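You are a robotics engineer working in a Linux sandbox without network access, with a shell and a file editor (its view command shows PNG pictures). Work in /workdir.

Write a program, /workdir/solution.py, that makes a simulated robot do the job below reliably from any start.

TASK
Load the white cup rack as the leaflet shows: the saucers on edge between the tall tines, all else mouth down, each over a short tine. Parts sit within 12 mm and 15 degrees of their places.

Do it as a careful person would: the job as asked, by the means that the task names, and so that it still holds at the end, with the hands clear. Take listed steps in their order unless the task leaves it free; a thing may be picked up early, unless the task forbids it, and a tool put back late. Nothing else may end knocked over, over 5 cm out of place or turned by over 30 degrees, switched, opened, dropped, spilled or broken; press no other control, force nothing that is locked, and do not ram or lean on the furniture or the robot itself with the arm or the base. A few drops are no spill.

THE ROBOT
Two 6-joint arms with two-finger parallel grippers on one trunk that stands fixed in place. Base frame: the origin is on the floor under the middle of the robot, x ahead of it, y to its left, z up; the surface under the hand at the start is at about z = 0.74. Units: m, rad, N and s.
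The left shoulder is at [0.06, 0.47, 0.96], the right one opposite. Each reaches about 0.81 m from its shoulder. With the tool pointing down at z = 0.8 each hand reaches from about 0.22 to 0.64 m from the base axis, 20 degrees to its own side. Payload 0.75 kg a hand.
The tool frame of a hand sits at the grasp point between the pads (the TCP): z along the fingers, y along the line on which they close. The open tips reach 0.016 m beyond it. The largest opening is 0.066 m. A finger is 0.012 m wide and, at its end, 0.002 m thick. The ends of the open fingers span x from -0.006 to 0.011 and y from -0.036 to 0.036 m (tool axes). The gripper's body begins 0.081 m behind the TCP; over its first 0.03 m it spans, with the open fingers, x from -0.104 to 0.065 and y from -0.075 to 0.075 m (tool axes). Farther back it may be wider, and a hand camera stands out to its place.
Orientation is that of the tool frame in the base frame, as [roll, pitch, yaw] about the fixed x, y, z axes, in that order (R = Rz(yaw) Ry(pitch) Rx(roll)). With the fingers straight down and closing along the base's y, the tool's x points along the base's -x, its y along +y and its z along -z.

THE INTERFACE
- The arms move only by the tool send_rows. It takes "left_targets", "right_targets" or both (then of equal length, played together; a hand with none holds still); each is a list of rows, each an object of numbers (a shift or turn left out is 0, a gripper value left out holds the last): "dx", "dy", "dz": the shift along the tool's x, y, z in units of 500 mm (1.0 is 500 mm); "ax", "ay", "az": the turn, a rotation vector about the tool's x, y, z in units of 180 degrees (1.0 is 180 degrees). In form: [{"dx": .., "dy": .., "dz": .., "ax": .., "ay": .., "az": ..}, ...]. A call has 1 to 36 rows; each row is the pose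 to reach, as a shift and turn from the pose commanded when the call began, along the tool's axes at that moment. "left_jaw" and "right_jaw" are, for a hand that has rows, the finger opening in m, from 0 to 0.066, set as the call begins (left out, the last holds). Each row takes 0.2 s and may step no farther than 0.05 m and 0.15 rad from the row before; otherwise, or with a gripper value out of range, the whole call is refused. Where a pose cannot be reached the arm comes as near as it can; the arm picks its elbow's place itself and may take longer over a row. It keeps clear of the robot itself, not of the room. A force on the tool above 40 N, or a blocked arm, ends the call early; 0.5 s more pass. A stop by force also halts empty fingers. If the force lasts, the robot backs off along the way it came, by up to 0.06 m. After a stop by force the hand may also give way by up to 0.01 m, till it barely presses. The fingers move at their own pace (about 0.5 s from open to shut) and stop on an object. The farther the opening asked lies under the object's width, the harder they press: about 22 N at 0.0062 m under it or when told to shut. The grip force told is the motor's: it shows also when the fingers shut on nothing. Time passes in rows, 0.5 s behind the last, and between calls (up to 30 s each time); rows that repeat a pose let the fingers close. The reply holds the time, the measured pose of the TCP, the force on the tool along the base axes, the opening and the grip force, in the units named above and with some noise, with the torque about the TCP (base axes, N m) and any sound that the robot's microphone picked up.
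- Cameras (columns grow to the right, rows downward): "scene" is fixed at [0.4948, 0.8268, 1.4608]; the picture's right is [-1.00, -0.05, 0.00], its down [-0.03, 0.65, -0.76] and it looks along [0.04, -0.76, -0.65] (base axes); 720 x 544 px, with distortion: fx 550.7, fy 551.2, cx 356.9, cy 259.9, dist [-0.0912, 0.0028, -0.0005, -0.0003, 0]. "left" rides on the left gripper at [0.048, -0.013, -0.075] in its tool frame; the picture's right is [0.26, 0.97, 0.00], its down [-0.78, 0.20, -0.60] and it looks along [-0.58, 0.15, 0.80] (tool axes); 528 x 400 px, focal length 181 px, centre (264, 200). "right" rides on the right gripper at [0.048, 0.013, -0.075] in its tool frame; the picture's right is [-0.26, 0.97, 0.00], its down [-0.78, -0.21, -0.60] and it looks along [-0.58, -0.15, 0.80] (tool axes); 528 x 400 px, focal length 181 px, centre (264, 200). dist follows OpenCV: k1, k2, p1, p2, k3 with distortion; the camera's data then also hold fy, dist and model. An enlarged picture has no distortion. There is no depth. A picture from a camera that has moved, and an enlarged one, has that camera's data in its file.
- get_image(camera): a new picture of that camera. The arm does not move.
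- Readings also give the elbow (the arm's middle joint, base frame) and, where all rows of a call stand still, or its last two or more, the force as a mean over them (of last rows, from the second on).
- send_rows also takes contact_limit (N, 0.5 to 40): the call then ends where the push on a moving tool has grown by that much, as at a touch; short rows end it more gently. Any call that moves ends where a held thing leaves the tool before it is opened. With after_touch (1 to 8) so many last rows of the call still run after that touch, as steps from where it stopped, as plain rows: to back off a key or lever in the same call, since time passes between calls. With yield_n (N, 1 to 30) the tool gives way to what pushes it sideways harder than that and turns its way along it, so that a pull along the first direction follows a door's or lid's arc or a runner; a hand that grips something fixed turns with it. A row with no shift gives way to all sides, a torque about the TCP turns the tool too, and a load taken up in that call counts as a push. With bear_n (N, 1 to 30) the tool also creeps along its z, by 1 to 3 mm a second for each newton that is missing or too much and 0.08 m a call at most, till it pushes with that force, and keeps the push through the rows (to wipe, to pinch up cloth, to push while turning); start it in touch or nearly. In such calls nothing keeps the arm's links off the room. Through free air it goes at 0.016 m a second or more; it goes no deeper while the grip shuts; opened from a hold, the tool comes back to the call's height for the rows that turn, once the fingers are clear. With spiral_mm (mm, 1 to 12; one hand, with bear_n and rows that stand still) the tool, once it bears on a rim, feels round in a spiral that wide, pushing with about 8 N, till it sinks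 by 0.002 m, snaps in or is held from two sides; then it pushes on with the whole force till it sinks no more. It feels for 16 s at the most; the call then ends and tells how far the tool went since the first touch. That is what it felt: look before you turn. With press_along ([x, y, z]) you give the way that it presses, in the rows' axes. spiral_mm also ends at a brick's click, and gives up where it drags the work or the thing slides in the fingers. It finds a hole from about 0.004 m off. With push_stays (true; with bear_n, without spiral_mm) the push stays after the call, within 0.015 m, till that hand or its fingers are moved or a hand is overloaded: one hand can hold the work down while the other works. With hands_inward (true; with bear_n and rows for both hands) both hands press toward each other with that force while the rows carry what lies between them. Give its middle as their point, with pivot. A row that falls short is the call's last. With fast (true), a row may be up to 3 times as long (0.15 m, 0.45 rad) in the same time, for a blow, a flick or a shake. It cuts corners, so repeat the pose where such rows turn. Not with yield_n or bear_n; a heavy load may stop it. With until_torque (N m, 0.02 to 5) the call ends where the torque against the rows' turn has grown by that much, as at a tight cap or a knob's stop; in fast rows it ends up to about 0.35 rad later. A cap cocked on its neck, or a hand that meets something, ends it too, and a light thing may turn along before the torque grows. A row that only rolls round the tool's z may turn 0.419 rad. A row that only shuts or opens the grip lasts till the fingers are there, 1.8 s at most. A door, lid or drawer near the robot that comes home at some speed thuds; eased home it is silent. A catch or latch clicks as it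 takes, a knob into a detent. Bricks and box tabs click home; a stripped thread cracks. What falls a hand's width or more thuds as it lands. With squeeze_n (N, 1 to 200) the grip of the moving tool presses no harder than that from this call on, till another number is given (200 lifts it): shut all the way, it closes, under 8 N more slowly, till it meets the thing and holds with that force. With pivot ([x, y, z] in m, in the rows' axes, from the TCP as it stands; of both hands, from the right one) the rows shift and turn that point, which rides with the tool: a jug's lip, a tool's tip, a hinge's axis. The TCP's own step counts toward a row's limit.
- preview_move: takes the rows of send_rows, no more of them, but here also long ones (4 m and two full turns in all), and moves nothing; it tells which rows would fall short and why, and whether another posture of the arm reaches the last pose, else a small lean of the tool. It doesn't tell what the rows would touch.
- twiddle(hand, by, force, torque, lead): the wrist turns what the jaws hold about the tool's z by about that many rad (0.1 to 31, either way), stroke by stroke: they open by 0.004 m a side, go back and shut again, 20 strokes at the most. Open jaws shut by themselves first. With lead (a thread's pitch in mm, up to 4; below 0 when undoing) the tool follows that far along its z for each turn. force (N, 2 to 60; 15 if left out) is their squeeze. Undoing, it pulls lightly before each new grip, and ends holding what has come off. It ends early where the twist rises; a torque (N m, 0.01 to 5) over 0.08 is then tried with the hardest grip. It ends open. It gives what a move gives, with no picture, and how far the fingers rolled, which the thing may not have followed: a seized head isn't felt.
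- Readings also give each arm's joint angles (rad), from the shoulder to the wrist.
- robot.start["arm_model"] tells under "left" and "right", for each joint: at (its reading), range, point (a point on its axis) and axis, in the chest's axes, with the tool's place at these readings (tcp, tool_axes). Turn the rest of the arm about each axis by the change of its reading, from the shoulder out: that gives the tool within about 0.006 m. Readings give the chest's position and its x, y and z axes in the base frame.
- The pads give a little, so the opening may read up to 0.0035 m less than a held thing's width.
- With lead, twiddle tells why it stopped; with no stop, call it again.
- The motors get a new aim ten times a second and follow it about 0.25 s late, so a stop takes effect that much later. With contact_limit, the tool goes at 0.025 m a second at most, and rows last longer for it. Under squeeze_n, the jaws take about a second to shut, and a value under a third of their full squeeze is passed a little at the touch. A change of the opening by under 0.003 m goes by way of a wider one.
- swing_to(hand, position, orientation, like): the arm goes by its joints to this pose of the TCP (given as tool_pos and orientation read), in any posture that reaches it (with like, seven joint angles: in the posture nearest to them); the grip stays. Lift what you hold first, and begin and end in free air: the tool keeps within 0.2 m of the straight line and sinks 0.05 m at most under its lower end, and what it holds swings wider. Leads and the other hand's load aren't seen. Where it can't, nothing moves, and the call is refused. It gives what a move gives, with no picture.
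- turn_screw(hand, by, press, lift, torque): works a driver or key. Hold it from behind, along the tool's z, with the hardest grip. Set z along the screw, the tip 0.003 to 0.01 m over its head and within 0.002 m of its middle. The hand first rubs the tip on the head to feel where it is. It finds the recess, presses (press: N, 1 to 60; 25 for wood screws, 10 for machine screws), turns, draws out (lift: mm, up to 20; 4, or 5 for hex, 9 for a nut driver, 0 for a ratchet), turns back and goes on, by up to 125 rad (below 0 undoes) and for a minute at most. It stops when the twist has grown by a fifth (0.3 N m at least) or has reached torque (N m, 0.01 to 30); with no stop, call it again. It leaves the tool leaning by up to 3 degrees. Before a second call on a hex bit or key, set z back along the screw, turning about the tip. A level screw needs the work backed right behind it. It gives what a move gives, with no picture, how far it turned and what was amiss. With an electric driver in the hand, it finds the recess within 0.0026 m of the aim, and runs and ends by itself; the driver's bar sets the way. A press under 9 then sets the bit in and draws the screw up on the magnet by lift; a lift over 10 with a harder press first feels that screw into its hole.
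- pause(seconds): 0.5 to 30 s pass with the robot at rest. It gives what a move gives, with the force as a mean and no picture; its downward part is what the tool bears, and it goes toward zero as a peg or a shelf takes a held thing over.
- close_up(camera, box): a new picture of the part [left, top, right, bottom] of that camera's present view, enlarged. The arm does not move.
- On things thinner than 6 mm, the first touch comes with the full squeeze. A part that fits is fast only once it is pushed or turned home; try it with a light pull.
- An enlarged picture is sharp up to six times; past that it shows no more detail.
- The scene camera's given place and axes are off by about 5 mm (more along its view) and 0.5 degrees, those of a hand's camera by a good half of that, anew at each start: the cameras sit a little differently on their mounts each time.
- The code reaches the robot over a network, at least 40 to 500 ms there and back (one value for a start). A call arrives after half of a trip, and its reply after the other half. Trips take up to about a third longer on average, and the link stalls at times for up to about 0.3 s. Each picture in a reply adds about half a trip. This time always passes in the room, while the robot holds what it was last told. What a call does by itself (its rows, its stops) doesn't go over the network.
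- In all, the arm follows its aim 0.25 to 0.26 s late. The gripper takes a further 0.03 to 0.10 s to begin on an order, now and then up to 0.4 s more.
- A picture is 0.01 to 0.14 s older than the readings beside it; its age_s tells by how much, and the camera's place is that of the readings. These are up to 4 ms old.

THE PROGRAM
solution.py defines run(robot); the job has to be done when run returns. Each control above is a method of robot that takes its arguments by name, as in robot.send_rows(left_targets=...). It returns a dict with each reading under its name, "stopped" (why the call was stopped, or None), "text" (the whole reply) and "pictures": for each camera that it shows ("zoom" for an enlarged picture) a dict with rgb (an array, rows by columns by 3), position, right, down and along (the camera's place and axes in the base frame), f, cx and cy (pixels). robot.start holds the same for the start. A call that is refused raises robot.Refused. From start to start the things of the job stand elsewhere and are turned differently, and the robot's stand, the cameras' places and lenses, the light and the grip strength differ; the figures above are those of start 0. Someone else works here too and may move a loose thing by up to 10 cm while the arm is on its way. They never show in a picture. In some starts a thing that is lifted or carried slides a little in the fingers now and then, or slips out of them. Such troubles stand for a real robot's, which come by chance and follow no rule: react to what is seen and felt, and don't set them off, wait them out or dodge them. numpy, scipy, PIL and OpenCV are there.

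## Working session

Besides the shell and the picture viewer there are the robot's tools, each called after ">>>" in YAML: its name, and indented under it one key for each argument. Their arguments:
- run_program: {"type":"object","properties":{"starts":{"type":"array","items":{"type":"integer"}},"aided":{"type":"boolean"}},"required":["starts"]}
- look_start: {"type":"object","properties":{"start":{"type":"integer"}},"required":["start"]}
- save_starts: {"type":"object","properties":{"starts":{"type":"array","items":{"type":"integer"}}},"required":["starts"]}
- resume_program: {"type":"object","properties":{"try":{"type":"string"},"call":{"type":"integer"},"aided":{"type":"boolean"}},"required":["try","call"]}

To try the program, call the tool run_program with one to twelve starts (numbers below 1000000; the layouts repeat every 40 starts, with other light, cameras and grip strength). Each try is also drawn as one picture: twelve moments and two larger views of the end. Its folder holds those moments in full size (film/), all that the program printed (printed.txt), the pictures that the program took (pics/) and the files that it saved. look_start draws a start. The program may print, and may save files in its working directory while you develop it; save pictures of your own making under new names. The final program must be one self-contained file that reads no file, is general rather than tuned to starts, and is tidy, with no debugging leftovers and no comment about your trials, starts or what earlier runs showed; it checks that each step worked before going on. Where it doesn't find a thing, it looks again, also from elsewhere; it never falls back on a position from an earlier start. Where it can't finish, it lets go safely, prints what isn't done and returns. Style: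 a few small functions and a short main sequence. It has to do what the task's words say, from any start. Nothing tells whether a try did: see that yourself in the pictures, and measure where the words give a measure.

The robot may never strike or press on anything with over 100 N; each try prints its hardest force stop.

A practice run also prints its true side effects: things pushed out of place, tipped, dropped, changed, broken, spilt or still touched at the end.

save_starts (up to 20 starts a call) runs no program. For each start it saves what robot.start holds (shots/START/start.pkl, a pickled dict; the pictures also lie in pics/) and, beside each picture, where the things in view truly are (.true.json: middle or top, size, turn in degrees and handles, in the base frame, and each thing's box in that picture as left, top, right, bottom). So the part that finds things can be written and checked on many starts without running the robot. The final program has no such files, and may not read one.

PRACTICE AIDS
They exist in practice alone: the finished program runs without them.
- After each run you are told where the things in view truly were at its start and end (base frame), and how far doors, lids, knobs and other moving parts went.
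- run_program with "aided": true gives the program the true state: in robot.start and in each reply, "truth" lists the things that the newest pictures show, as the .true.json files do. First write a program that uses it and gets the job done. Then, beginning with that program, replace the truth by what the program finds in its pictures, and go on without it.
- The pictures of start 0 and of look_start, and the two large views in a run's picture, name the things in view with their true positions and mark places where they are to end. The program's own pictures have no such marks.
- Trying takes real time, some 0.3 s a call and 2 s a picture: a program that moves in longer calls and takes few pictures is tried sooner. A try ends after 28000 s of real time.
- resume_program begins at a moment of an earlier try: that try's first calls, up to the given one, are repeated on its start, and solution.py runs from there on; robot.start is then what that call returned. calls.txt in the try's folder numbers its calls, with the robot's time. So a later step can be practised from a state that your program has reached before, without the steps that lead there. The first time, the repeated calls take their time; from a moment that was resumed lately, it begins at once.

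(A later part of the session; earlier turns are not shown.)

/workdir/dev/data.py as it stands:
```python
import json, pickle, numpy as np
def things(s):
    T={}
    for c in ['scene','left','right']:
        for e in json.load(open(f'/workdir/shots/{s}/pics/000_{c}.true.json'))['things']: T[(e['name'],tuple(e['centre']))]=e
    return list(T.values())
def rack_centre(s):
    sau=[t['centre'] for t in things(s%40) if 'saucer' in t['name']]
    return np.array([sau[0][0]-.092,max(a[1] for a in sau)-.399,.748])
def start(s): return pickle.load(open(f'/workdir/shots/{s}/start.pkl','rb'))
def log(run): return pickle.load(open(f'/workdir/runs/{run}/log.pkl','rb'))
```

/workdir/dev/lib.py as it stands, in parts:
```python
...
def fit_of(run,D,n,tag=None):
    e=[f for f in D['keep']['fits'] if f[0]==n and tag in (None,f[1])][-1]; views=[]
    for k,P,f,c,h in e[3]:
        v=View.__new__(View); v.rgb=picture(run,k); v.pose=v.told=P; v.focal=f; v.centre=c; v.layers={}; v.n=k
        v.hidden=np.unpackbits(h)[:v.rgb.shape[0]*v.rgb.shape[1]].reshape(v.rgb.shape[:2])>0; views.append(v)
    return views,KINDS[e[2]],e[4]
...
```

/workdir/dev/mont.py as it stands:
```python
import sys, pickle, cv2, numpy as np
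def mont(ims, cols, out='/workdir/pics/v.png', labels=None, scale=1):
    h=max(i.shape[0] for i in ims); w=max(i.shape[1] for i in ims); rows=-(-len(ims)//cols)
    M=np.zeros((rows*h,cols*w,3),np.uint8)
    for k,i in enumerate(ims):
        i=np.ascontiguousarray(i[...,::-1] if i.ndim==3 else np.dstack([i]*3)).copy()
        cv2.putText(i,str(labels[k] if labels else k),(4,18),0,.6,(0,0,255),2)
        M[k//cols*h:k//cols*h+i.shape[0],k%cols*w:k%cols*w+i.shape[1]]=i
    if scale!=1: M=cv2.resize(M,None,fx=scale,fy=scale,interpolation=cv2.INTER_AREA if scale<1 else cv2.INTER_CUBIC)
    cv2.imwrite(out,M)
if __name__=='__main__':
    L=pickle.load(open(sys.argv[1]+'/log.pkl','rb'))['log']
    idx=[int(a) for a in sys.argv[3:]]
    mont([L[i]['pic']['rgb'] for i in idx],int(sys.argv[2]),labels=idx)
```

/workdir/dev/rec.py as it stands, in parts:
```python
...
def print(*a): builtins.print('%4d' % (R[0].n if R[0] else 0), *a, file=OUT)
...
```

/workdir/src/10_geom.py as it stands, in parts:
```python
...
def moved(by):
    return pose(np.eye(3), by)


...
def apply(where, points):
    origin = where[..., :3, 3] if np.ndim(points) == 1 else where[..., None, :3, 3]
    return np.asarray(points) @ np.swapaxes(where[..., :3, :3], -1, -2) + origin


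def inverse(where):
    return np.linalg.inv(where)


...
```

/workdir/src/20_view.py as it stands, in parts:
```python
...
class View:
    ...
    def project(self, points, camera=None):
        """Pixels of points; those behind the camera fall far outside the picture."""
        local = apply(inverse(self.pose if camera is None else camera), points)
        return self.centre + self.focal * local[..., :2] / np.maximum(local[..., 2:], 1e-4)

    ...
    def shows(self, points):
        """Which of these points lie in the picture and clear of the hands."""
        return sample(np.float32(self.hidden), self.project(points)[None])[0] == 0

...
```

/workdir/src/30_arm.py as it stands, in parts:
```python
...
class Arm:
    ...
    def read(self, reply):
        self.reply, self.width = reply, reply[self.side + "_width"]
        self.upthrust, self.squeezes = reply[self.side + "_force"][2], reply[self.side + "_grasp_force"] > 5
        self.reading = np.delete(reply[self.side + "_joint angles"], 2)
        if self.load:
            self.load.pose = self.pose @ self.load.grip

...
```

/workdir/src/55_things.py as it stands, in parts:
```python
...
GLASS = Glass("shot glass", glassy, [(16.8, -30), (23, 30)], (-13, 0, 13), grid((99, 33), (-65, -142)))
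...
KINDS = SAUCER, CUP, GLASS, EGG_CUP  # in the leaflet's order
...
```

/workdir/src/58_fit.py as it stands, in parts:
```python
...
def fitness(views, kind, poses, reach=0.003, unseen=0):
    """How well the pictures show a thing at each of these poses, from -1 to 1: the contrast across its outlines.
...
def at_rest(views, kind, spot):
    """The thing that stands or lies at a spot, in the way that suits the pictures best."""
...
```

```bash
cd /workdir; head -60 runs/031_start194/out.txt | cut -c1-220; cat dev/lib.py; cat dev/full.py
```

```text
  60 rack [481.9 -94.3 750.1] leaflet [273.8  94.5  -8. ] t 158
  64 scan aucer [ 90. 307.  62.] 0.50 t90; aucer [ 91. 261.  60.] 0.51 t89; aucer [ 91. 399.  59.] 0.52 t88; aucer [ 91. 352.  59.] 0.48 t87;
  68 scan o cup [-25. 380.  30.] 0.42 t2; o cup [-24. 286.  29.] 0.52 t2; o cup [-98. 376.  22.] 0.42 t4; o cup [-116.  285.   29.] 0.46 t0;
  86 scan glass [  27. -365.   29.] 0.57 t1; glass [ 123. -410.   29.] 0.45 t0; glass [ 262. -359.   21.] 0.44 t1;
  90 scan g cup [ -41. -282.   20.] 0.55 t3; g cup [-124. -282.   20.] 0.55 t3; g cup [ -55. -357.   17.] 0.52 t1; g cup [-143. -378.   17.] 0.48 t2;
 106 scan glass [ 262. -359.   21.] 0.44 t1; glass [  27. -365.   30.] 0.52 t0; glass [ 124. -411.   29.] 0.45 t1;
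 122 scan glass [ 262. -359.   21.] 0.44 t1; glass [  27. -365.   30.] 0.52 t0; glass [ 124. -410.   29.] 0.46 t0;
 128 scan glass [ 262. -359.   21.] 0.44 t1; glass [  27. -365.   30.] 0.52 t0; glass [ 124. -410.   29.] 0.46 t0;
 132 scan glass [ 262. -359.   21.] 0.44 t1; glass [  27. -365.   30.] 0.52 t0; glass [ 124. -410.   29.] 0.46 t0;
 138 scan glass [ 262. -359.   21.] 0.44 t1; glass [  27. -365.   30.] 0.52 t0; glass [ 124. -410.   29.] 0.46 t0;
 142 scan glass [ 262. -359.   21.] 0.44 t1; glass [ 124. -410.   29.] 0.46 t0; glass [  27. -365.   29.] 0.60 t0;
 146 scan glass [ 262. -359.   21.] 0.44 t1; glass [  27. -365.   28.] 0.52 t1; glass [ 124. -409.   25.] 0.49 t0;
 152 scan glass [ 262. -359.   21.] 0.44 t1; glass [  27. -365.   28.] 0.52 t1; glass [ 124. -409.   25.] 0.49 t0;
 156 scan glass [ 262. -359.   21.] 0.44 t1; glass [  27. -365.   28.] 0.52 t1; glass [ 124. -409.   25.] 0.49 t0;
 162 scan glass [ 262. -359.   21.] 0.44 t1; glass [  27. -365.   28.] 0.52 t1; glass [ 124. -409.   25.] 0.49 t0;
 166 scan glass [  27. -365.   28.] 0.52 t1; glass [ 124. -409.   25.] 0.49 t0; glass [ 259. -358.   24.] 0.52 t0;
 170 scan glass [ 259. -358.   24.] 0.52 t0; glass [ 122. -410.   28.] 0.54 t0; glass [  27. -364.   31.] 0.51 t0;
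 170 explored [4, 4, 3, 4] t 442
 170 ==== load saucer [74.3 12.5 69. ] t 442
 176 scan aucer [ 91. 261.  60.] 0.51 t89; aucer [ 91. 307.  61.] 0.53 t89; aucer [ 91. 353.  61.] 0.52 t90; aucer [ 91. 399.  60.] 0.58 t88;
 179   refined [-0.3  0.1  0.4  0.   0.   0.1] fit 0.47 true-est [-1.  -0.1 -0.9] tilt true 89 est 90 yaw -90
 180   before closing left true-est [ 1.2 -0.2  0.6](tool) tilt true 89 est 90 yaw -90
 181   closed left w 4.3 r40 z1.7 slant 1 lean -12 tool tilt 19 true-est [ 1.2 -0.9  0.6](tool) tilt true 89 est 90 yaw -90
 182  handover
 186   check left w 3.0 moved [10.1 -7.  16.2  7.6  0.1 -3.9] r57 z6.8 slant 10 lean -20 fit 0.64 true-est [-0.1  0.  -1.6](tool) tilt true 93 est 93 yaw -48
 189   before closing right true-est [ 1.8 -1.1 -0.4](tool) tilt true 93 est 93 yaw -48
 190   closed right w 4.3 r41 z1.9 slant 3 lean -12 tool tilt 39 true-est [ 1.8 -1.4 -0.6](tool) tilt true 93 est 94 yaw -50
 194  put
 198   check right w 4.3 moved [-1.3 -0.5  1.5  1.  16.5  4.1] r41 z2.5 slant 0 lean -13 fit 0.45 true-est [-0.   0.2 -1.3](tool) tilt true 88 est 89 yaw -2
 202     approach missed [-1.8 -1.8 -5.9] [ 0.3 -0.1 -5.1  0.1  0.   0.1] force [26.3, 19.1, 4.3] q2 0.81
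 208     approach missed [-1.   1.3 -3.9] [-0.3  0.2 -4.5  0.1  0.3  0. ] force [-0.2, 1.3, 1.8] q2 1.01
 211   letting go true-est [-0.4  0.1  1.4] tilt true 90 est 90 yaw -1
 215   verified aucer [-0.1  0.6 -1.4 -1.9 -3.8 -0.5] fit 0.34 true-est [-0.2  0.9  1.4] tilt true 88 est 88 yaw -1
 215 ==== load saucer [74.3 57.5 69. ] t 540
 221 scan aucer [ 91. 261.  60.] 0.51 t89; aucer [ 91. 399.  61.] 0.55 t90; aucer [ 92. 306.  59.] 0.48 t89;
 224   refined [-0.1 -0.1 -0.6 -0.  -0.  -0. ] fit 0.51 true-est [-1.3  0.2 -0.6] tilt true 89 est 90 yaw -90
 225   before closing left true-est [1.4 0.2 0.3](tool) tilt true 89 est 90 yaw -90
 226   closed left w 4.6 r40 z1.6 slant 2 lean -12 tool tilt 19 true-est [ 1.4 -1.   0.3](tool) tilt true 89 est 90 yaw -91
 227  handover
 231   check left w 4.3 moved [-3.4 -4.3  0.8  0.8 31.7  9.7] r41 z0.4 slant 7 lean -14 fit 0.63 true-est [ 1.7  0.5 -0. ](tool) tilt true 100 est 102 yaw -40
 235   before closing right true-est [-0.3 -0.3  1.7](tool) tilt true 100 est 102 yaw -40
 236   closed right w 4.1 r41 z2.0 slant 14 lean -12 tool tilt 59 true-est [ 1.1 -2.3  0.9](tool) tilt true 100 est 101 yaw -41
 240  put
 244   check right w 3.5 moved [-3.   0.2 -2.7  1.6  4.8  1.3] r38 z1.6 slant 10 lean -13 fit 0.48 true-est [-0.4  0.8 -1.1](tool) tilt true 89 est 89 yaw -1
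 247     approach missed [ 0.   0.1 -6.7] [ 0.   0.1 -6.7 -0.3  0.7 -0.2] force [21.3, 20.1, 0.0] q2 1.02
 251     approach missed [-0.7  1.5 -5.4] [-0.8 -0.3 -4.9 -0.1  0.4 -0.4] force [18.2, 19.8, -2.6] q2 1.15
 257   letting go true-est [0.1 0.6 2.1] tilt true 91 est 90 yaw -1
 261   verified aucer [-0.7  0.9 -1.6 -1.6 -0.6 -0.2] fit 0.39 true-est [0.3 0.6 1.6] tilt true 89 est 88 yaw 0
 261 ==== load saucer [ 74.3 102.5  69. ] t 634
 267 scan aucer [ 91. 260.  60.] 0.53 t89; aucer [ 91. 307.  60.] 0.56 t90;
 270   refined [ 0.   0.1  0.3  0.  -0.  -0. ] fit 0.51 true-est [-0.8  0.2  0.2] tilt true 89 est 90 yaw -90
 271   before closing left true-est [ 0.7  0.3 -0.3](tool) tilt true 89 est 90 yaw -90
 272   closed left w 4.5 r41 z1.8 slant 1 lean -12 tool tilt 18 true-est [ 0.7 -0.4 -0.5](tool) tilt true 89 est 90 yaw -100
 273  handover
 277   check left w 4.5 moved [-1.8 -4.2  0.3  1.3 -5.4  1.1] r41 z-0.8 slant 8 lean -13 fit 0.62 true-est [ 1.5  1.1 -1. ](tool) tilt true 101 est 102 yaw -39
 280   before closing right true-est [1.2 0.4 2.1](tool) tilt true 101 est 102 yaw -39
 281   closed right w 4.3 r42 z2.1 slant 30 lean -11 tool tilt 39 true-est [ 1.9 -2.1  1.4](tool) tilt true 101 est 102 yaw -39
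 285  put
 289   check right w 4.2 moved [ 2.2 -1.4  4.1 -0.2 -5.5 -1.6] r44 z2.2 slant 28 lean -11 fit 0.46 true-est [-0.3  0.7 -1.1](tool) tilt true 89 est 89 yaw 0
 292     approach missed [-1.2 -0.4 -6.7] [-1.2 -0.4 -6.7 -0.5  0.8 -0.1] force [-22.7, -24.6, -5.9] q2 0.68
import glob, sys, pickle, numpy as np
sys.path.insert(0,'/workdir/dev')
for f in sorted(glob.glob('/workdir/src/[1-9]*.py')): exec(compile(open(f).read(),f,'exec'))
import data
from mont import mont
np.set_printoptions(precision=4, suppress=True, linewidth=200)
def diff(A, B): return np.r_[(B[:3, 3] - A[:3, 3]) * 1000, np.degrees(turn_of(B[:3, :3] @ A[:3, :3].T))].round(1)
class Fake:
    def __init__(s,start): s.start=start
def dots(im,px,col=(255,0,0),r=1):
    for u in px.reshape(-1,2):
        if np.abs(u).max()<5000: cv2.circle(im,tuple(np.round(u).astype(int).tolist()),r,col,-1)
    return im
def pics(run):
    """(index, picture) of a recorded run"""
    D=data.log(run); return D,[(i,list(o['pictures'].values())[0]) for i,(n,k,o) in enumerate(D['log']) if o.get('pictures')]
def arms_of(D):
    A={a.side:a for a in both_arms(Fake(D['start']))}
    for s,a in A.items(): a.offset,a.mount,a.told_mount=D['keep']['cal'][s]
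    return A
def views_of(run):
    """D, arms, list of (side, tag, calibrated view)"""
    D=data.log(run); A=arms_of(D); out=[]
    for i,(side,tag) in D['keep']['tags'].items():
        v=View(list(D['log'][i][2]['pictures'].values())[0]); v.pose=A[side].camera(v); out.append((side,tag,v))
    return D,A,out
def fix_of(D):
    s=[t['centre'] for t in D['start']['truth'] if 'saucer' in t['name']]
    return D['keep']['rack']@inverse(pose(np.eye(3),[s[0][0]-.090,max(t[1] for t in s)-.399,MAT]))
KINDS_BY={'espresso saucer':SAUCER,'espresso cup':CUP,'shot glass':GLASS,'egg cup':EGG_CUP}
def draw(v,kind,P,col=(255,0,255),im=None,hid=True):
    if im is None:
        im=v.rgb.copy()
        if hid: im[v.hidden]=im[v.hidden]//2+np.uint8([0,0,60])
    dots(im,Outline(v,kind.hull[24:] if kind is SAUCER else kind.hull,P[None],.002).pixels,col,1)
    if kind is SAUCER: dots(im,v.project(apply(P,kind.well)),(255,255,0),1)
    return im
def truths(D):
    T={}
    for o in [D['start']]+[o for n,k,o in D['log']]:
        for t in o.get('truth') or []: T.setdefault((t['name'],tuple(np.round(t['centre'],2))),t)
    return list(T.values())
def own_mask(v,arm,w=OPEN):
    T=v.pose@inverse(arm.mount); v.hide([apply(T,f) for f in gripper(w)[:3]])
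def picture(run,n):
    calls=[int(l.split()[0]) for l in open('/workdir/runs/%s/calls.txt'%run) if 'get_image' in l or 'close_up' in l]
    F=sorted((f for f in glob.glob('/workdir/runs/%s/pics/*.png'%run) if '/000_' not in f),key=lambda f:int(f.split('/')[-1].split('_')[0]))
    return cv2.imread(F[calls.index(n)-len(calls)])[...,::-1].copy()
def fit_of(run,D,n,tag=None):
    e=[f for f in D['keep']['fits'] if f[0]==n and tag in (None,f[1])][-1]; views=[]
    for k,P,f,c,h in e[3]:
        v=View.__new__(View); v.rgb=picture(run,k); v.pose=v.told=P; v.focal=f; v.centre=c; v.layers={}; v.n=k
        v.hidden=np.unpackbits(h)[:v.rgb.shape[0]*v.rgb.shape[1]].reshape(v.rgb.shape[:2])>0; views.append(v)
    return views,KINDS[e[2]],e[4]
def trace(run,a,b,side,name):
    D=data.log(run); A=arms_of(D)[side]; fix=D['keep']['fix']; rk=inverse(D['keep']['rack'])
    for n in range(a,b+1):
        nm,k,o=D['log'][n-1]
        if side+'_joint angles' in o: A.read(o)
        T=A.pose; c=[t for t in o.get('truth') or [] if name in t['name']]
        s=''
        if c:
            t=min(c,key=lambda t:length(apply(fix,t['centre'])-T[:3,3])); p=apply(fix,t['centre']); s='thing %s in tool %s tilt %d yaw %d'%((1000*apply(rk,p)).round(1),(1000*apply(inverse(T),p)).round(1),t['tilt'],t['yaw'])
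        print(n,nm[:4],'%.1f'%o.get('t',0),'tcp',(1000*apply(rk,T[:3,3])).round(1),'w%.1f'%(1000*A.width),o.get(side+'_force',''),s,{a:b for a,b in k.items() if 'jaw' in a} or '')

def true_at(D,n,kind,p):
    for k in range(n,max(n-6,0),-1):
        c=[t for t in D['log'][k-1][2].get('truth') or [] if t['name'].endswith(kind.name)]
        if c:
            t=min(c,key=lambda t:length(apply(D['keep']['fix'],t['centre'])-p)); return apply(D['keep']['fix'],t['centre']),t
    return None,None
def cases(runs,kinds,tags):
    """logged fits: (label, D, n, views, kind, poses, arms at that time)"""
    for r in sorted(sum((glob.glob('/workdir/runs/%s'%(a if 'start' in a else a+'_start*')) for a in runs),[])):
        run=r.split('/')[-1]; D=data.log(run); A=arms_of(D)
        for f in D['keep']['fits']:
            if f[1] in tags and KINDS[f[2]] in kinds:
                o=next(D['log'][k][2] for k in range(f[0]-1,0,-1) if 'left_width' in D['log'][k][2])
                for a in A.values(): a.read(o)
                views,kind,poses=fit_of(run,D,f[0],f[1]); yield '%s:%d'%(run.replace('start',''),f[0]),D,f[0],views,kind,poses,A
def state(run,n):
    """the cell as it was at call n of a recorded run"""
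    D=data.log(run); k=max(i for i in D['keep']['snap'] if i<=n); S=D['keep']['snap'][k]
    cell=Cell.__new__(Cell); cell.arms=both_arms(Fake(D['start'])); cell.tried=np.zeros((0,3)); cell.unrest=0; cell.random=np.random.default_rng(0)
    def thing(d): t=Thing.__new__(Thing); vars(t).update(d,kind=KINDS[d['kind']]); return t
    o=next(D['log'][i][2] for i in range(n-1,0,-1) if 'left_width' in D['log'][i][2])
    for a,d,l in zip(cell.arms,S['arms'],S['loads']):
        vars(a).update(d); a.read(o); a.load=l and thing(l)
        f=[f for f in D['keep']['fits'] if k<f[0]<=n and f[1]=='check']
        if a.load and f: a.load.pose=f[-1][4][-1]; a.load.grip=inverse(a.pose)@a.load.pose
    vars(cell).update(S['cell']); cell.mat=getattr(cell,'mat',cell.rack); cell.things=[thing(d) for d in S['things']]
    return D,cell
run = recorded(run)
```

View /workdir/runs/031_start194/film.png

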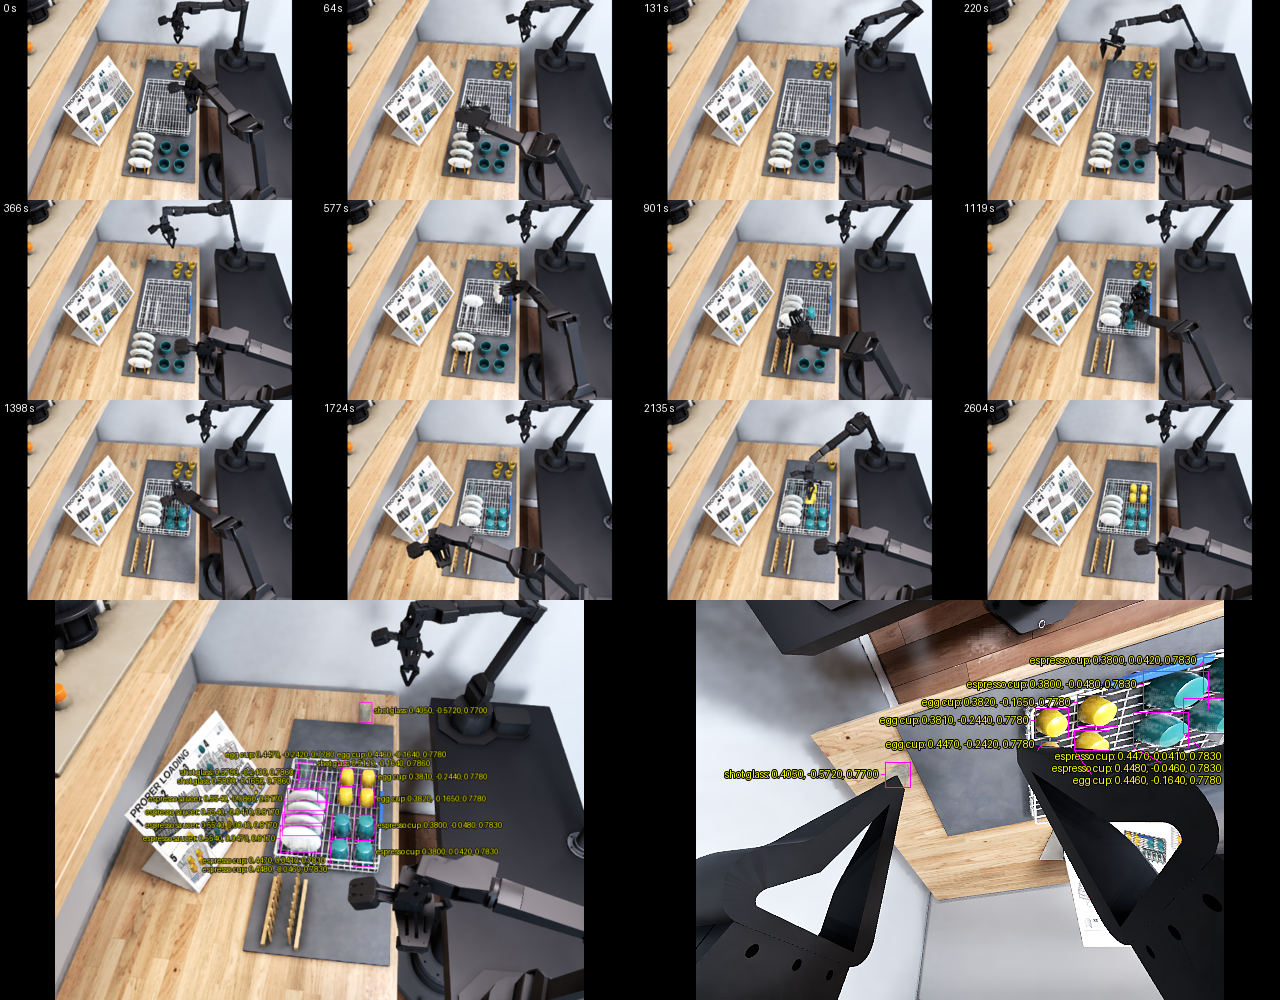

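```bash
cd /workdir; export OMP_NUM_THREADS=1 OPENBLAS_NUM_THREADS=1; cat src/55_things.py; cat src/52_outline.py
```

```text
# ---------------------------------------------------------------- the things

SLOPE = 0.215  # of a saucer's rim


class Leaflet:
    """The board that leans behind the rack; its frame lies at the middle of its foot."""
    hull = apply(spun(Y, 0.495), grid([0], (-0.21, 0.21), (0, 0.303)))
    surface = apply(spun(Y, 0.495), box([0, -0.21, 0], [0.012, 0.21, 0.303], 0.006))

    @staticmethod
    def votes(view, poses, reach):
        return Outline(view, Leaflet.hull, poses, reach).contrast(paper)


class Kind:
    """A sort of thing, round about the z axis of its frame, which points from its middle to its mouth.

    `grips` are tool poses in that frame and `grip_costs` tell how poor they are. `places` are its poses in the rack,
    `way_in` the shifts from a place through which it is lowered there, `leeway` the angles by which it may be askew
    then. `rests` are the ways in which it may stand or lie: poses, by how much these may be turned, and how likely
    that is. From a fitness of `seen` up it counts as found."""

    def __init__(self, name, colour, profile, places, pads, costs):
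        self.name, self.colour, self.places = name, colour, places
        self.radii, self.heights = np.array(profile).T / 1000
        self.radius, self.height = self.radii.max(), np.ptp(self.heights)
        self.hull = np.vstack([ring(24) * r + Z * h for r, h in zip(self.radii, self.heights)])
        corners = np.column_stack([np.r_[0, self.radii, 0], np.pad(self.heights, 1, "edge")])
        section = np.vstack([segment(a, b, 0.006)[1:] for a, b in zip(corners, corners[1:])])
        self.surface = np.vstack([ring(int(r / 0.0009) + 1) * r + Z * h for r, h in section])
        self.grips, self.grip_costs = pairs(pads, spun(Z, [0, np.pi]) @ moved(-PAD)), np.repeat(costs, 2)

    def set_down(self, poses):
        """These poses, raised till the thing rests on the plane z = 0."""
        return shifted(poses, np.outer(-apply(poses, self.hull)[..., 2].min(1), Z))


class Beaker(Kind):
    """Held across its body, from any side and at one of three heights."""
    step, opening, narrowest, seen, leeway = 0.01, OPEN, 0.025, 0.3, [0]
    rests = [(spun(Y, [0]), 0, 0.04), (spun(Y, [np.pi]), 0, -0.02)] + [
        (spun(Z, headings) @ spun(Y, 1.47), 0.3 * Z, 0) for headings in circle(12).reshape(4, 3)]
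    way_in = [(0, 0, 0.075), (0, 0, 0.03), (0, 0, 0.001)]

    def __init__(self, name, colour, profile, heights, tines):
        places = [frame([x / 1000, y / 1000, 0.008 + profile[-1][1] / 1000], -Z, Y) for x, y in tines]
        slant, height = grid(np.linspace(0, np.pi, 13), heights).T
        pads = frame(np.outer(height / 1000, Z), -Z, Y) @ spun(Y, slant)
        beyond = (heights[1] - height) * np.cos(slant)
        super().__init__(name, colour, profile, places, pads, 0.3 * (height != heights[1]) + 0.05 * beyond.clip(0))
        self.release = 2 * self.radius + 0.004

    def contrast(self, outline):
        return outline.contrast(self.colour)

    def votes(self, view, poses, reach):
        outline = Outline(view, self.hull, poses, reach)
        return np.hstack([self.contrast(outline)] + ([outline.edge()] if reach <= FINE else []))

    def well_held(self, width, grip):
        return abs(width - 2 * np.interp(apply(inverse(grip), PAD)[2], self.heights, self.radii) - 0.001) < 0.006

    @staticmethod
    def seated(grips):
        """Poses in the tool's frame as the fingers set them: in their middle and square to them."""
        return frame(grips[..., :3, 3] * (X + Z), grips[..., :3, 2] * (X + Z), grips[..., :3, 1])


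class Glass(Beaker):
    """Its hollow shows through it, above a thick foot."""
    seen = 0.42
    hollow = np.vstack([ring(24) * 0.0145 - 0.0195 * Z, ring(24) * 0.021 + 0.03 * Z])

    def votes(self, view, poses, reach):
        inner = [self.contrast(Outline(view, self.hollow, poses, reach))] if reach <= FINE else []
        return np.hstack([super().votes(view, poses, reach), *inner])

    def contrast(self, outline):
        inside, outside = outline.beside(glassy, -outline.reach), outline.beside(glassy, outline.reach)
        on_grey, on_wood, woodier = inside - outside
        return np.where((outside[2] > 0.37) & (woodier > -0.4), on_wood, on_grey)


class Saucer(Kind):
    """Pinched at its sloping rim. It is white but for the rim's edge and a band round its well."""
    step, opening, narrowest, release, seen, leeway = 0.005, 0.022, 0.002, 0.016, 0.3, [0, -0.09, 0.09]
    well, foot = ring(24) * 0.0445 + 0.0043 * Z, ring(24) * 0.025 - 0.007 * Z
    rests = [(spun(Z, [0, -0.2, 0.2]) @ spun(X, np.pi / 2), 0.07, 0)]
    way_in = [(0, 0.006, 0.09), (0, 0.006, 0.058), (0, -0.002, 0.046), (0, -0.002, 0.025), (0, 0, 0.001)]
    pinch = frame([0.041, 0, 0.0016], [-1, 0, -SLOPE], Z)

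    def __init__(self):
        slant = np.radians(np.arange(-45, 46, 15))
        super().__init__("saucer", teal, [(30, -7), (57.5, 4), (57.5, 7)],
                         [frame([0.0743, y / 1000, 0.069], -Y, X) for y in SLOTS], self.pinch @ spun(Y, slant),
                         1.5 * slant ** 2)

    def votes(self, view, poses, reach):
        middle, axis = poses[:, :3, 3], poses[:, :3, 2]
        sight = unit(view.eye - middle - 0.007 * axis)
        front = (sight * axis).sum(1, keepdims=True)
        near = view.project(middle + 0.1 * (sight - front * axis)) - view.project(middle)
        rim, whole, inner = (Outline(view, hull, poses, reach) for hull in (
            self.hull[24:], self.hull, self.well if np.median(front) > 0 else self.foot))
        votes = [(2 * rim.contrast(teal, inside=0.0015), rim.faces(near) | (front > 0.1)),
                 (-inner.contrast(teal, outside=0.003), front > 0.25)]
        if reach > FINE:
            votes += [(whole.contrast(white), ~whole.faces(near) & (front < 0))]
        else:
            votes += [(whole.edge(), True), (inner.edge(), front < -0.5)]
        return np.hstack([np.where(shown, vote, np.nan) for vote, shown in votes])

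    def set_down(self, poses):
        return shifted(super().set_down(poses), 0.005 * Z)  # the stand holds it off the mat

    def well_held(self, width, grip):
        return 0.003 < width < 0.0053  # on the foot the fingers stay farther apart

    @staticmethod
    def seated(grips):
        """Poses in the tool's frame as the fingers set them: the rim's slope flat between the pads."""
        inward, up = (grips[..., :3, 3] - PAD) * (X + Z), np.sign(grips[..., 1:2, 2]) * Y
        return frame(PAD + inward + 0.0068 * up, up - SLOPE * unit(inward), grips[..., :3, 1])


SAUCER = Saucer()
CUP = Beaker("espresso cup", teal, [(21, -27), (25.5, 0), (27.5, 27)], (-10, 2, 14), grid((-33, -99), (53.5, 141.5)))
GLASS = Glass("shot glass", glassy, [(16.8, -30), (23, 30)], (-13, 0, 13), grid((99, 33), (-65, -142)))
EGG_CUP = Beaker("egg cup", yellow, [(18.4, -22), (23.4, 22)], (-8, 1, 10), grid((-33, -99), (-65, -142)))
NEIGHBOURS = {SAUCER: [CUP], GLASS: [EGG_CUP]}
KINDS = SAUCER, CUP, GLASS, EGG_CUP  # in the leaflet's order


class Thing:
    """One thing: its pose, and its pose in the tool's frame while it is held."""

    def __init__(self, kind, where, seen):
        self.kind, self.pose, self.seen, self.grip, self.loaded = kind, where, seen, None, False

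    @property
    def middle(self):
        return self.pose[:3, 3]

    @property
    def underside(self):
        return apply(self.pose, self.kind.hull)[:, 2].min()


# ---------------------------------------------------------------- colours and outlines

FINE = 0.004  # a search that reaches no farther from an outline looks at it closely


def teal(red, green, blue):
    return [(0.6 * green + 0.4 * blue - red).clip(-0.05, 0.55) / 0.25]


def yellow(red, green, blue):
    return [(0.3 * red + 0.7 * green - blue).clip(0.3, 1.4) / 0.4]


def edgy(*layers):
    """How clear an edge runs through a pixel, as a vector at twice the angle of its normal."""
    slopes = sum((cv2.Sobel(layer, -1, 1, 0) + 1j * cv2.Sobel(layer, -1, 0, 1)) ** 2 for layer in layers) / 192
    slopes /= 0.5 * np.abs(slopes) + cv2.GaussianBlur(np.abs(slopes), (0, 0), 3) + 0.015 ** 2
    return [slopes.real, slopes.imag]


def white(red, green, blue):
    return [np.minimum(red, blue) / 0.4]


def glassy(red, green, blue):
    """The glass's faint tint as it shows on grey and on wood, and how much like wood a pixel is."""
    on_grey = green - 0.6 * red - 0.4 * blue
    gaudy = cv2.dilate(np.uint8(on_grey > 0.22), np.ones((7, 7))) > 0
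    return np.where(gaudy, np.nan, [on_grey / 0.03, (0.5 * green + 0.25 * blue - red) / 0.08, red - blue])


def paper(red, green, blue):
    return [cv2.morphologyEx(blue, cv2.MORPH_CLOSE, np.ones((5, 5))) / 0.3]


def tint(view, colour, blur):
    """Layers that tell how much each pixel has of a colour, in units of a clear contrast."""
    if (colour, blur) not in view.layers:
        layers = np.dstack(colour(*view.chroma(0.6)))
        known = np.float32(~view.hidden & np.isfinite(layers[..., 0]))[..., None]
        soft = cv2.GaussianBlur(np.dstack([np.nan_to_num(layers) * known, known]).astype(np.float32), (0, 0), blur)
        view.layers[colour, blur] = soft[..., :-1] / np.where(soft[..., -1:] > 0.7, soft[..., -1:], np.nan)
    return view.layers[colour, blur]


def samples(reach):
    return 24 if reach > FINE else 48


class Outline:
    """Evenly spaced pixels round a convex body at each of some poses, and the outward normals there."""

    def __init__(self, view, hull, poses, reach):
        self.view, self.reach, self.scale = view, reach, view.scale(poses[:, :3, 3])[:, None, None]
        self.blur = np.clip(round(0.3 * reach * np.median(self.scale)), 0.6, 6)
        count, pixels = samples(reach), view.project(apply(poses, hull)).astype(np.float32)
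        outmost = (np.float32(ring(count * 2 // 3)[:, :2]) @ pixels.swapaxes(1, 2)).argmax(2)
        corners = np.take_along_axis(pixels, np.c_[outmost, outmost[:, 0]][..., None], 1)
        way = np.cumsum(length(np.diff(corners, axis=1, prepend=corners[:, :1])) + 1e-3, 1, float)
        rows = 2 * np.arange(len(poses))[:, None]
        points = np.interp(rows + np.arange(count) / count, (rows + way / way[:, -1:]).flat, (corners @ [1, 1j]).flat)
        normals = np.exp(1j * np.angle(np.roll(points, -1, 1) - np.roll(points, 1, 1))) * -1j
        self.pixels, self.normals = (np.stack([each.real, each.imag], -1) for each in (points, normals))

    def beside(self, colour, by):
        """A colour's layers so many metres outside the outline; inside it, if that is below 0."""
        pixels = self.pixels + np.sign(by) * self.normals * np.maximum(abs(by) * self.scale, 0.8)
        return np.moveaxis(sample(tint(self.view, colour, self.blur), pixels), 2, 0)

    def contrast(self, colour, inside=1, outside=1):
        """How much more of a colour there is inside than outside, looking no farther than so many metres."""
        return (self.beside(colour, -min(self.reach, inside)) - self.beside(colour, min(self.reach, outside)))[0]

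    def edge(self):
        """How much more of an edge of any colours runs along it than beside it."""
        ridge = self.beside(edgy, 0) - (self.beside(edgy, -self.reach) + self.beside(edgy, self.reach)) / 2
        return np.hypot(1, self.blur) * ((ridge[0] - 1j * ridge[1]) * (self.normals @ [1, 1j]) ** 2).real

    def faces(self, directions):
        """Which of its bits face this way in the picture."""
        return (self.normals * directions[:, None]).sum(2) > 0
```

```bash
cd /workdir; export OMP_NUM_THREADS=1 OPENBLAS_NUM_THREADS=1; cat > /tmp/a.py <<'E'
exec(open('/workdir/dev/lib.py').read())
run='031_start194'; D=data.log(run)
p=apply(D['keep']['fix'],[.405,-.572,.77]); print(p, apply(inverse(D['keep']['rack']),p))
ims=[]
for f in D['keep']['fits']:
    if f[1]=='scan' and KINDS[f[2]] is GLASS:
        views,kind,poses=fit_of(run,D,f[0],'scan')
        vs=[v for v in views if v.shows(p[None])]
        if not vs: continue
        t=at_rest(vs,GLASS,np.r_[p[:2],D['keep']['rack'][2,3]-.003])
        print(f[0],len(views),len(vs),'seen',round(t.seen,2),'all',fitness(views,GLASS,t.pose).round(2),(1000*(t.middle-p)).round(1),[fitness([v],GLASS,t.pose).round(2)[0] for v in vs], 'true',fitness(vs,GLASS,moved(p)).round(2),'rough',fitness(views,GLASS,moved(p),.009).round(2))
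        for v in vs:
            u=v.project(p).astype(int); im=cv2.copyMakeBorder(v.rgb,80,80,80,80,0)[u[1]:u[1]+160,u[0]:u[0]+160]
            if len(ims)<24: ims.append(cv2.resize(im,(240,240)))
mont(ims,6)
E
python3 /tmp/a.py
```

```text
[ 0.4123 -0.5671  0.7721] [-0.075 -0.472  0.022]
86 8 3 seen 0.43 all [0.38] [ 0.3 -1.5 -0.7] [np.float64(0.4), np.float64(0.44), np.float64(0.45)] true [0.36] rough [0.36]
106 8 3 seen 0.42 all [0.38] [ 0.3 -1.6 -0.3] [np.float64(0.4), np.float64(0.44), np.float64(0.43)] true [0.36] rough [0.41]
122 8 3 seen 0.39 all [0.36] [ 0.4 -1.1 -0.7] [np.float64(0.38), np.float64(0.36), np.float64(0.43)] true [0.36] rough [0.41]
146 2 2 seen 0.4 all [0.4] [ 0.3 -0.6 -0.9] [np.float64(0.41), np.float64(0.4)] true [0.4] rough [0.42]
519 2 1 seen 0.43 all [0.38] [ 0.5  0.4 13.7] [np.float64(0.43)] true [0.43] rough [0.45]
575 2 1 seen 0.39 all [0.32] [2.8 0.2 4.9] [np.float64(0.39)] true [0.31] rough [0.26]
699 8 3 seen 0.45 all [0.4] [ 0.4 -0.5 -0.5] [np.float64(0.46), np.float64(0.43), np.float64(0.46)] true [0.42] rough [0.37]
715 2 1 seen 0.52 all [0.46] [-0.4 -2.8 10.9] [np.float64(0.52)] true [0.46] rough [0.46]
719 2 1 seen 0.41 all [0.39] [-0.3 -5.2 -4. ] [np.float64(0.41)] true [0.41] rough [0.44]
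723 2 2 seen 0.37 all [0.37] [ 0.4 -1.6 -1.3] [np.float64(0.43), np.float64(0.3)] true [0.31] rough [0.34]
748 2 2 seen 0.43 all [0.43] [-0.1 -1.5 -1.3] [np.float64(0.45), np.float64(0.42)] true [0.37] rough [0.54]
1009 8 3 seen 0.43 all [0.38] [ 0.6 -1.4 -0.7] [np.float64(0.41), np.float64(0.45), np.float64(0.46)] true [0.36] rough [0.36]
1025 2 1 seen 0.5 all [0.45] [-0.5 -3.   0.6] [np.float64(0.5)] true [0.47] rough [0.48]
1029 2 1 seen 0.42 all [0.4] [ 0.  -2.  -1.1] [np.float64(0.42)] true [0.42] rough [0.44]
1033 2 2 seen 0.4 all [0.4] [ 0.4 -1.6 -0.2] [np.float64(0.46), np.float64(0.33)] true [0.32] rough [0.35]
1058 2 2 seen 0.42 all [0.42] [ 0.8 -1.4  0.5] [np.float64(0.43), np.float64(0.42)] true [0.37] rough [0.54]
```

View /workdir/pics/v.png

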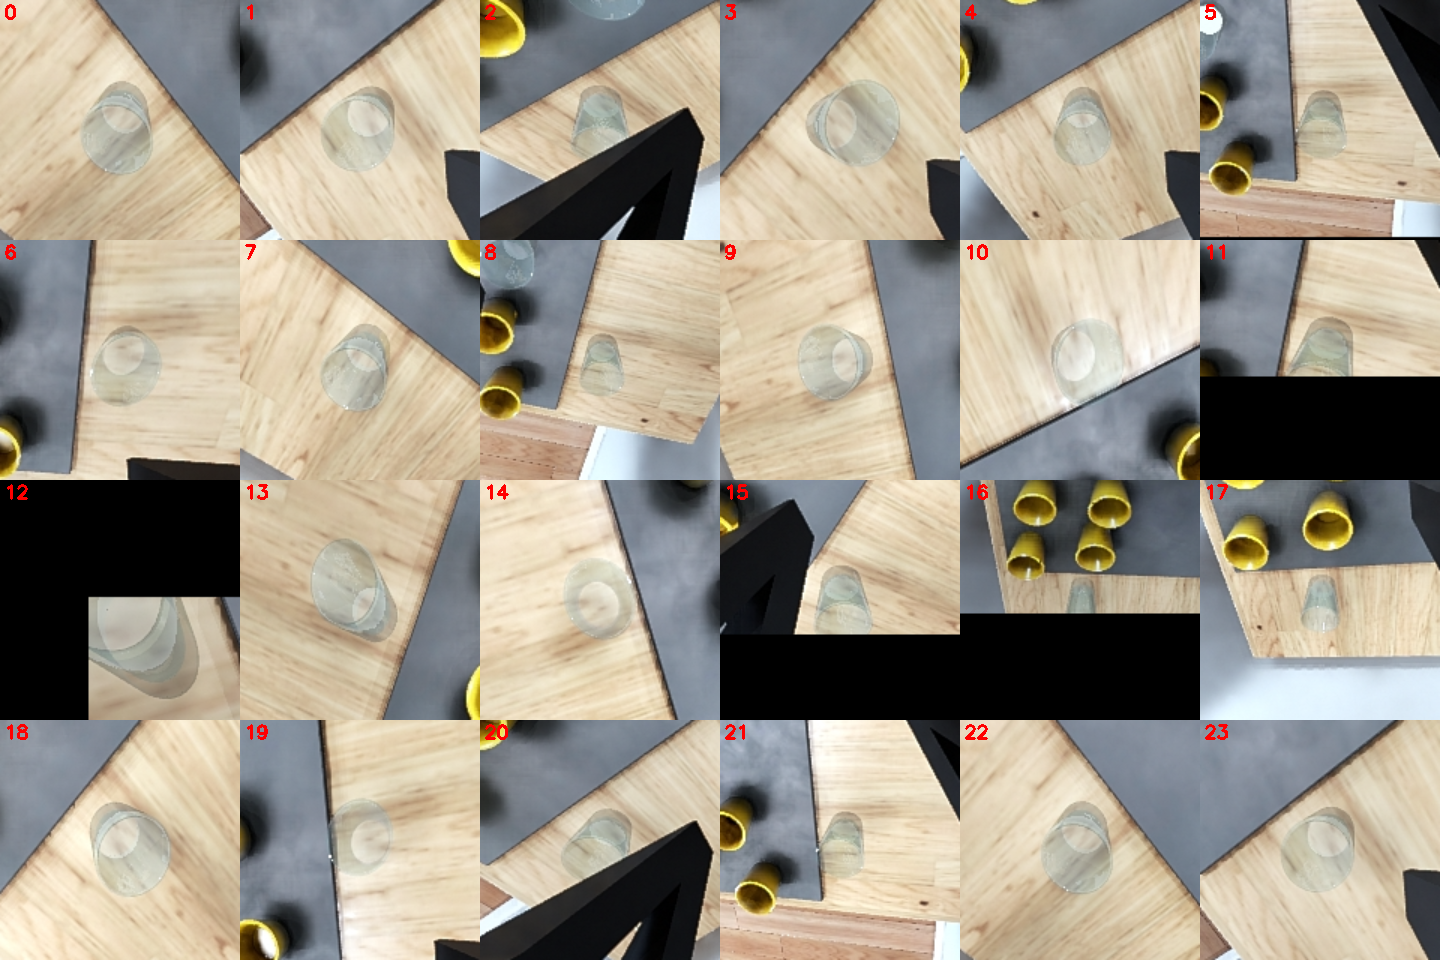

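```bash
cd /workdir; cat src/80_moves.py
```

```text
# ---------------------------------------------------------------- picking, handing over and putting

def approach(arm, *tools, within=0.002, sag=0):
    arm.line(*tools)
    if not arm.settle(tools[-1], within, sag):
        raise Trouble(f"something is in the {arm.side} hand's way")


def short_of(thing, grip):
    """The tool's pose on its way to a grip when the fingertips are a centimetre short of the thing."""
    return backed(thing.pose @ grip, 0.026 - apply(inverse(grip), thing.kind.hull)[:, 2].min())


def over(thing, grip):
    """The tool's pose on its way down to a grip when the fingertips are a centimetre above the thing."""
    near, top = backed(thing.pose @ grip, CLEAR), apply(thing.pose, thing.kind.hull)[:, 2].max()
    return shifted(near, max(0, top + 0.01 - apply(near, 0.016 * Z)[2]) * Z)


def holds(arm, kind):
    return kind.narrowest < arm.width < kind.release


def check_hold(arm):
    if not holds(arm, arm.load.kind):
        raise Trouble(f"the {arm.load.kind.name} has left the {arm.side} hand")


def close_on(arm, thing):
    """Shut the fingers on a thing and make sure by their opening that they have it as planned."""
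    arm.jaw(0, 6)
    grip = thing.kind.seated(inverse(arm.pose) @ thing.pose)
    if not thing.kind.well_held(arm.width, grip):
        raise Trouble(f"the {arm.side} hand did not get a good hold of the {thing.kind.name}")
    arm.load, thing.grip = thing, grip


def check_grip(cell, holder):
    """See how a thing sits in the fingers: with the hand's own camera and, till it is clear, from side after side."""
    thing, other, (_, closing, fingers) = holder.load, cell.other(holder), holder.pose[:3, :3].T
    middle, views = apply(holder.pose, thing.grip[:3, 3]), []

    def cost(way):
        return (5 * (0.7 - np.abs(way @ closing)).clip(0) + 4 * (angle(way, fingers) - 2).clip(0)
                + 3 * np.abs(angle(way, Z) - 1.2) + sum(8 * shortfall(angle(way, view.eye - middle), 1.2)
                                                        for view in views[1:]))

    for _ in range(3):
        before = holder.pose
        cell.gaze(other, middle, 0.22, cost)
        check_hold(holder)
        for view in views:
            view.pose = holder.pose @ inverse(before) @ view.pose  # the holder may have sagged since
        views += [cell.look(arm, middle, thing.kind.radius + 0.04) for arm in [holder, other][bool(views):]]
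        thing.pose = either_way(views, thing.kind, holder.pose, thing.grip)
        if fitness(views, thing.kind, thing.pose) > 0.37 + 0.05 * apart(thing.pose, holder.pose @ thing.grip):
            break
    thing.grip = inverse(holder.pose) @ thing.pose
    return views


def pick(cell, thing, onward):
    """Look closely at a thing and lift it."""
    kind, cell.tried = thing.kind, np.vstack([cell.tried, thing.middle])
    views = cell.scan(thing.middle[None], 0.11, [kind, *NEIGHBOURS.get(kind, [])])
    thing = min(cell.loose(kind), key=lambda each: length(each.middle - thing.middle) - 0.1 * each.seen, default=None)
    if thing:
        thing.seen = fitness(views, kind, thing.pose)[0]
    if not thing or thing.seen < kind.seen:
        raise Trouble(f"the {kind.name} is not where it was")
    way, arm = pick_stance(cell, thing, onward), cell.nearer(thing.middle)
    if not way:
        raise (Trouble if cell.tries(thing) < 4 else Hopeless)(f"the {kind.name} cannot be reached")
    grip = inverse(thing.pose) @ way[1]
    cell.rest(cell.other(arm))
    cell.travel(arm, shifted(over(thing, grip), 0.03 * Z), way[2])
    for _ in range(3):
        approach(arm, over(thing, grip), within=0.004)
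        view, before = cell.look(arm, thing.middle, kind.radius + 0.035), thing.middle
        thing.pose = refine(views + [view] if kind is SAUCER else [view], kind, thing.pose,
                            [0.006, 0.006, 0.003 * (kind is SAUCER)], 0.1 * Z, stay=0.03)
        thing.seen = fitness([view], kind, thing.pose, unseen=0.5)[0]
        if thing.seen < 0.27:
            raise Trouble(f"the {kind.name} has been moved")
        if length(thing.middle - before) < 0.003:
            break
    approach(arm, backed(thing.pose @ grip, CLEAR), thing.pose @ grip)
    close_on(arm, thing)
    cell.take_away(thing)
    arm.line(shifted(arm.pose, ABOVE * Z))
    check_hold(arm)


def hand_over(cell, holder, place, onward):
    """Offer a thing to the other hand, which takes it unless it has slid so that it has to be offered anew."""
    thing, taker, options = holder.load, cell.other(holder), next_grips(cell, holder, place, onward)
    offer = (meeting(cell, holder, meeting_poses(cell), options[:12], 0.025)
             or meeting(cell, holder, meeting_poses(cell), options[::3], 0.018))
    if not offer:
        raise Trouble("the hands cannot meet")
    cell.rest(taker)
    cell.travel(holder, offer[0])
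    check_grip(cell, holder)
    offer = meeting(cell, holder, holder.pose[None], next_grips(cell, holder, place, onward), 0.012)
    if offer:
        grip, way_out = offer[1], backed(short_of(thing, inverse(thing.grip)), 0.02)
        cell.travel(taker, backed(short_of(thing, grip), 0.025), thing.kind.opening)
        approach(taker, short_of(thing, grip), within=0.003)
        approach(taker, thing.pose @ grip)
        close_on(taker, thing)
        holder.load = None
        holder.jaw(thing.kind.opening)
        holder.line(way_out)
        cell.rest(holder)


def let_go(cell, arm):
    """Open the fingers a little and take them out of the way."""
    thing, way_out = arm.load, shifted(backed(arm.pose, CLEAR), np.outer([0, 0.055], Z))
    cell.make_way(arm, way_out)
    cell.things.append(thing)
    arm.load = None
    arm.jaw(min(arm.width + 0.013, OPEN))
    arm.line(*way_out)


def verify(cell, views, thing, place):
    """Note where the pictures show a thing that should be at a place, and tell whether it is."""
    views = [view.without([apply(other.pose, other.kind.hull) for other in cell.things if other is not thing
                           and length(other.middle - view.eye) < length(thing.middle - view.eye)]) for view in views]
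    ends = np.array([refine(views, thing.kind, place, *size, stay=0.05) for size in ((0.004, 0.06), (0.016, 0.25))])
    seen = fitness(views, thing.kind, ends, unseen=0.2)
    thing.pose, thing.seen = ends[np.argmax(seen - 0.05 * apart(ends, place))], seen.max()
    thing.loaded = sits_at(thing, place) and thing.seen > 0.8 * thing.kind.seen
    return thing.loaded


def confirm(cell, views, thing, place):
    """Whether a thing is at a place, by these pictures or else by new ones."""
    return verify(cell, views, thing, place) or verify(cell, cell.look_twice(place[:3, 3], 0.09), thing, place)


def put(cell, arm, place):
    """Lower the thing in a hand to a place and let go, unless it has slid so that it has to change hands again."""
    thing, kind = arm.load, arm.load.kind
    cell.rest(cell.other(arm))
    cell.travel(arm, shifted(put_stances(cell, arm, place)[0][1], ABOVE * Z))
    check_grip(cell, arm)
    tools = [tool for _, tool, _ in put_stances(cell, arm, place, slack=1)]
    turns = [length(turn_of(tool[:3, :3] @ arm.pose[:3, :3].T)) for tool in tools]
    if min(turns, default=1) < 0.3:
        way_in = shifted(tools[np.argmin(turns)], kind.way_in)
        cell.watch_rack(cell.other(arm))
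        cell.make_way(arm, way_in)
        for tool in way_in:
            approach(arm, tool, within=[0.0015, 0.0015, 0.003], sag=0.01)
        cell.watch_rack(cell.other(arm))
        let_go(cell, arm)
        if not confirm(cell, [cell.look(each, thing.middle, kind.radius + 0.04) for each in cell.arms], thing, place):
            raise Trouble(f"the {kind.name} is not at its place")


def set_aside(cell, arm):
    """Set the thing in a hand down on a free bit of the mat."""
    thing, kind = arm.load, arm.load.kind
    spots = apply(cell.mat, grid((-0.12, -0.04, 0.04, 0.12), arm.sign * np.array([0.27, 0.33, 0.39]), [0.002]))
    poses, room = pairs(moved(spots), kind.set_down(np.array([each[0] for each, _, _ in kind.rests]))), cell.room(arm)
    poses = poses[room(apply(shifted(poses, 0.02 * Z), kind.surface)) > 0.012]
    ways = len(poses) and stances(arm, cell.room(*cell.arms), poses, inverse(thing.grip)[None], 0, kind.release)
    if not ways:
        raise Trouble(f"there is no room to set the {kind.name} down")
    cell.travel(arm, shifted(ways[0][1], ABOVE * Z))
    approach(arm, ways[0][1])
    let_go(cell, arm)
```

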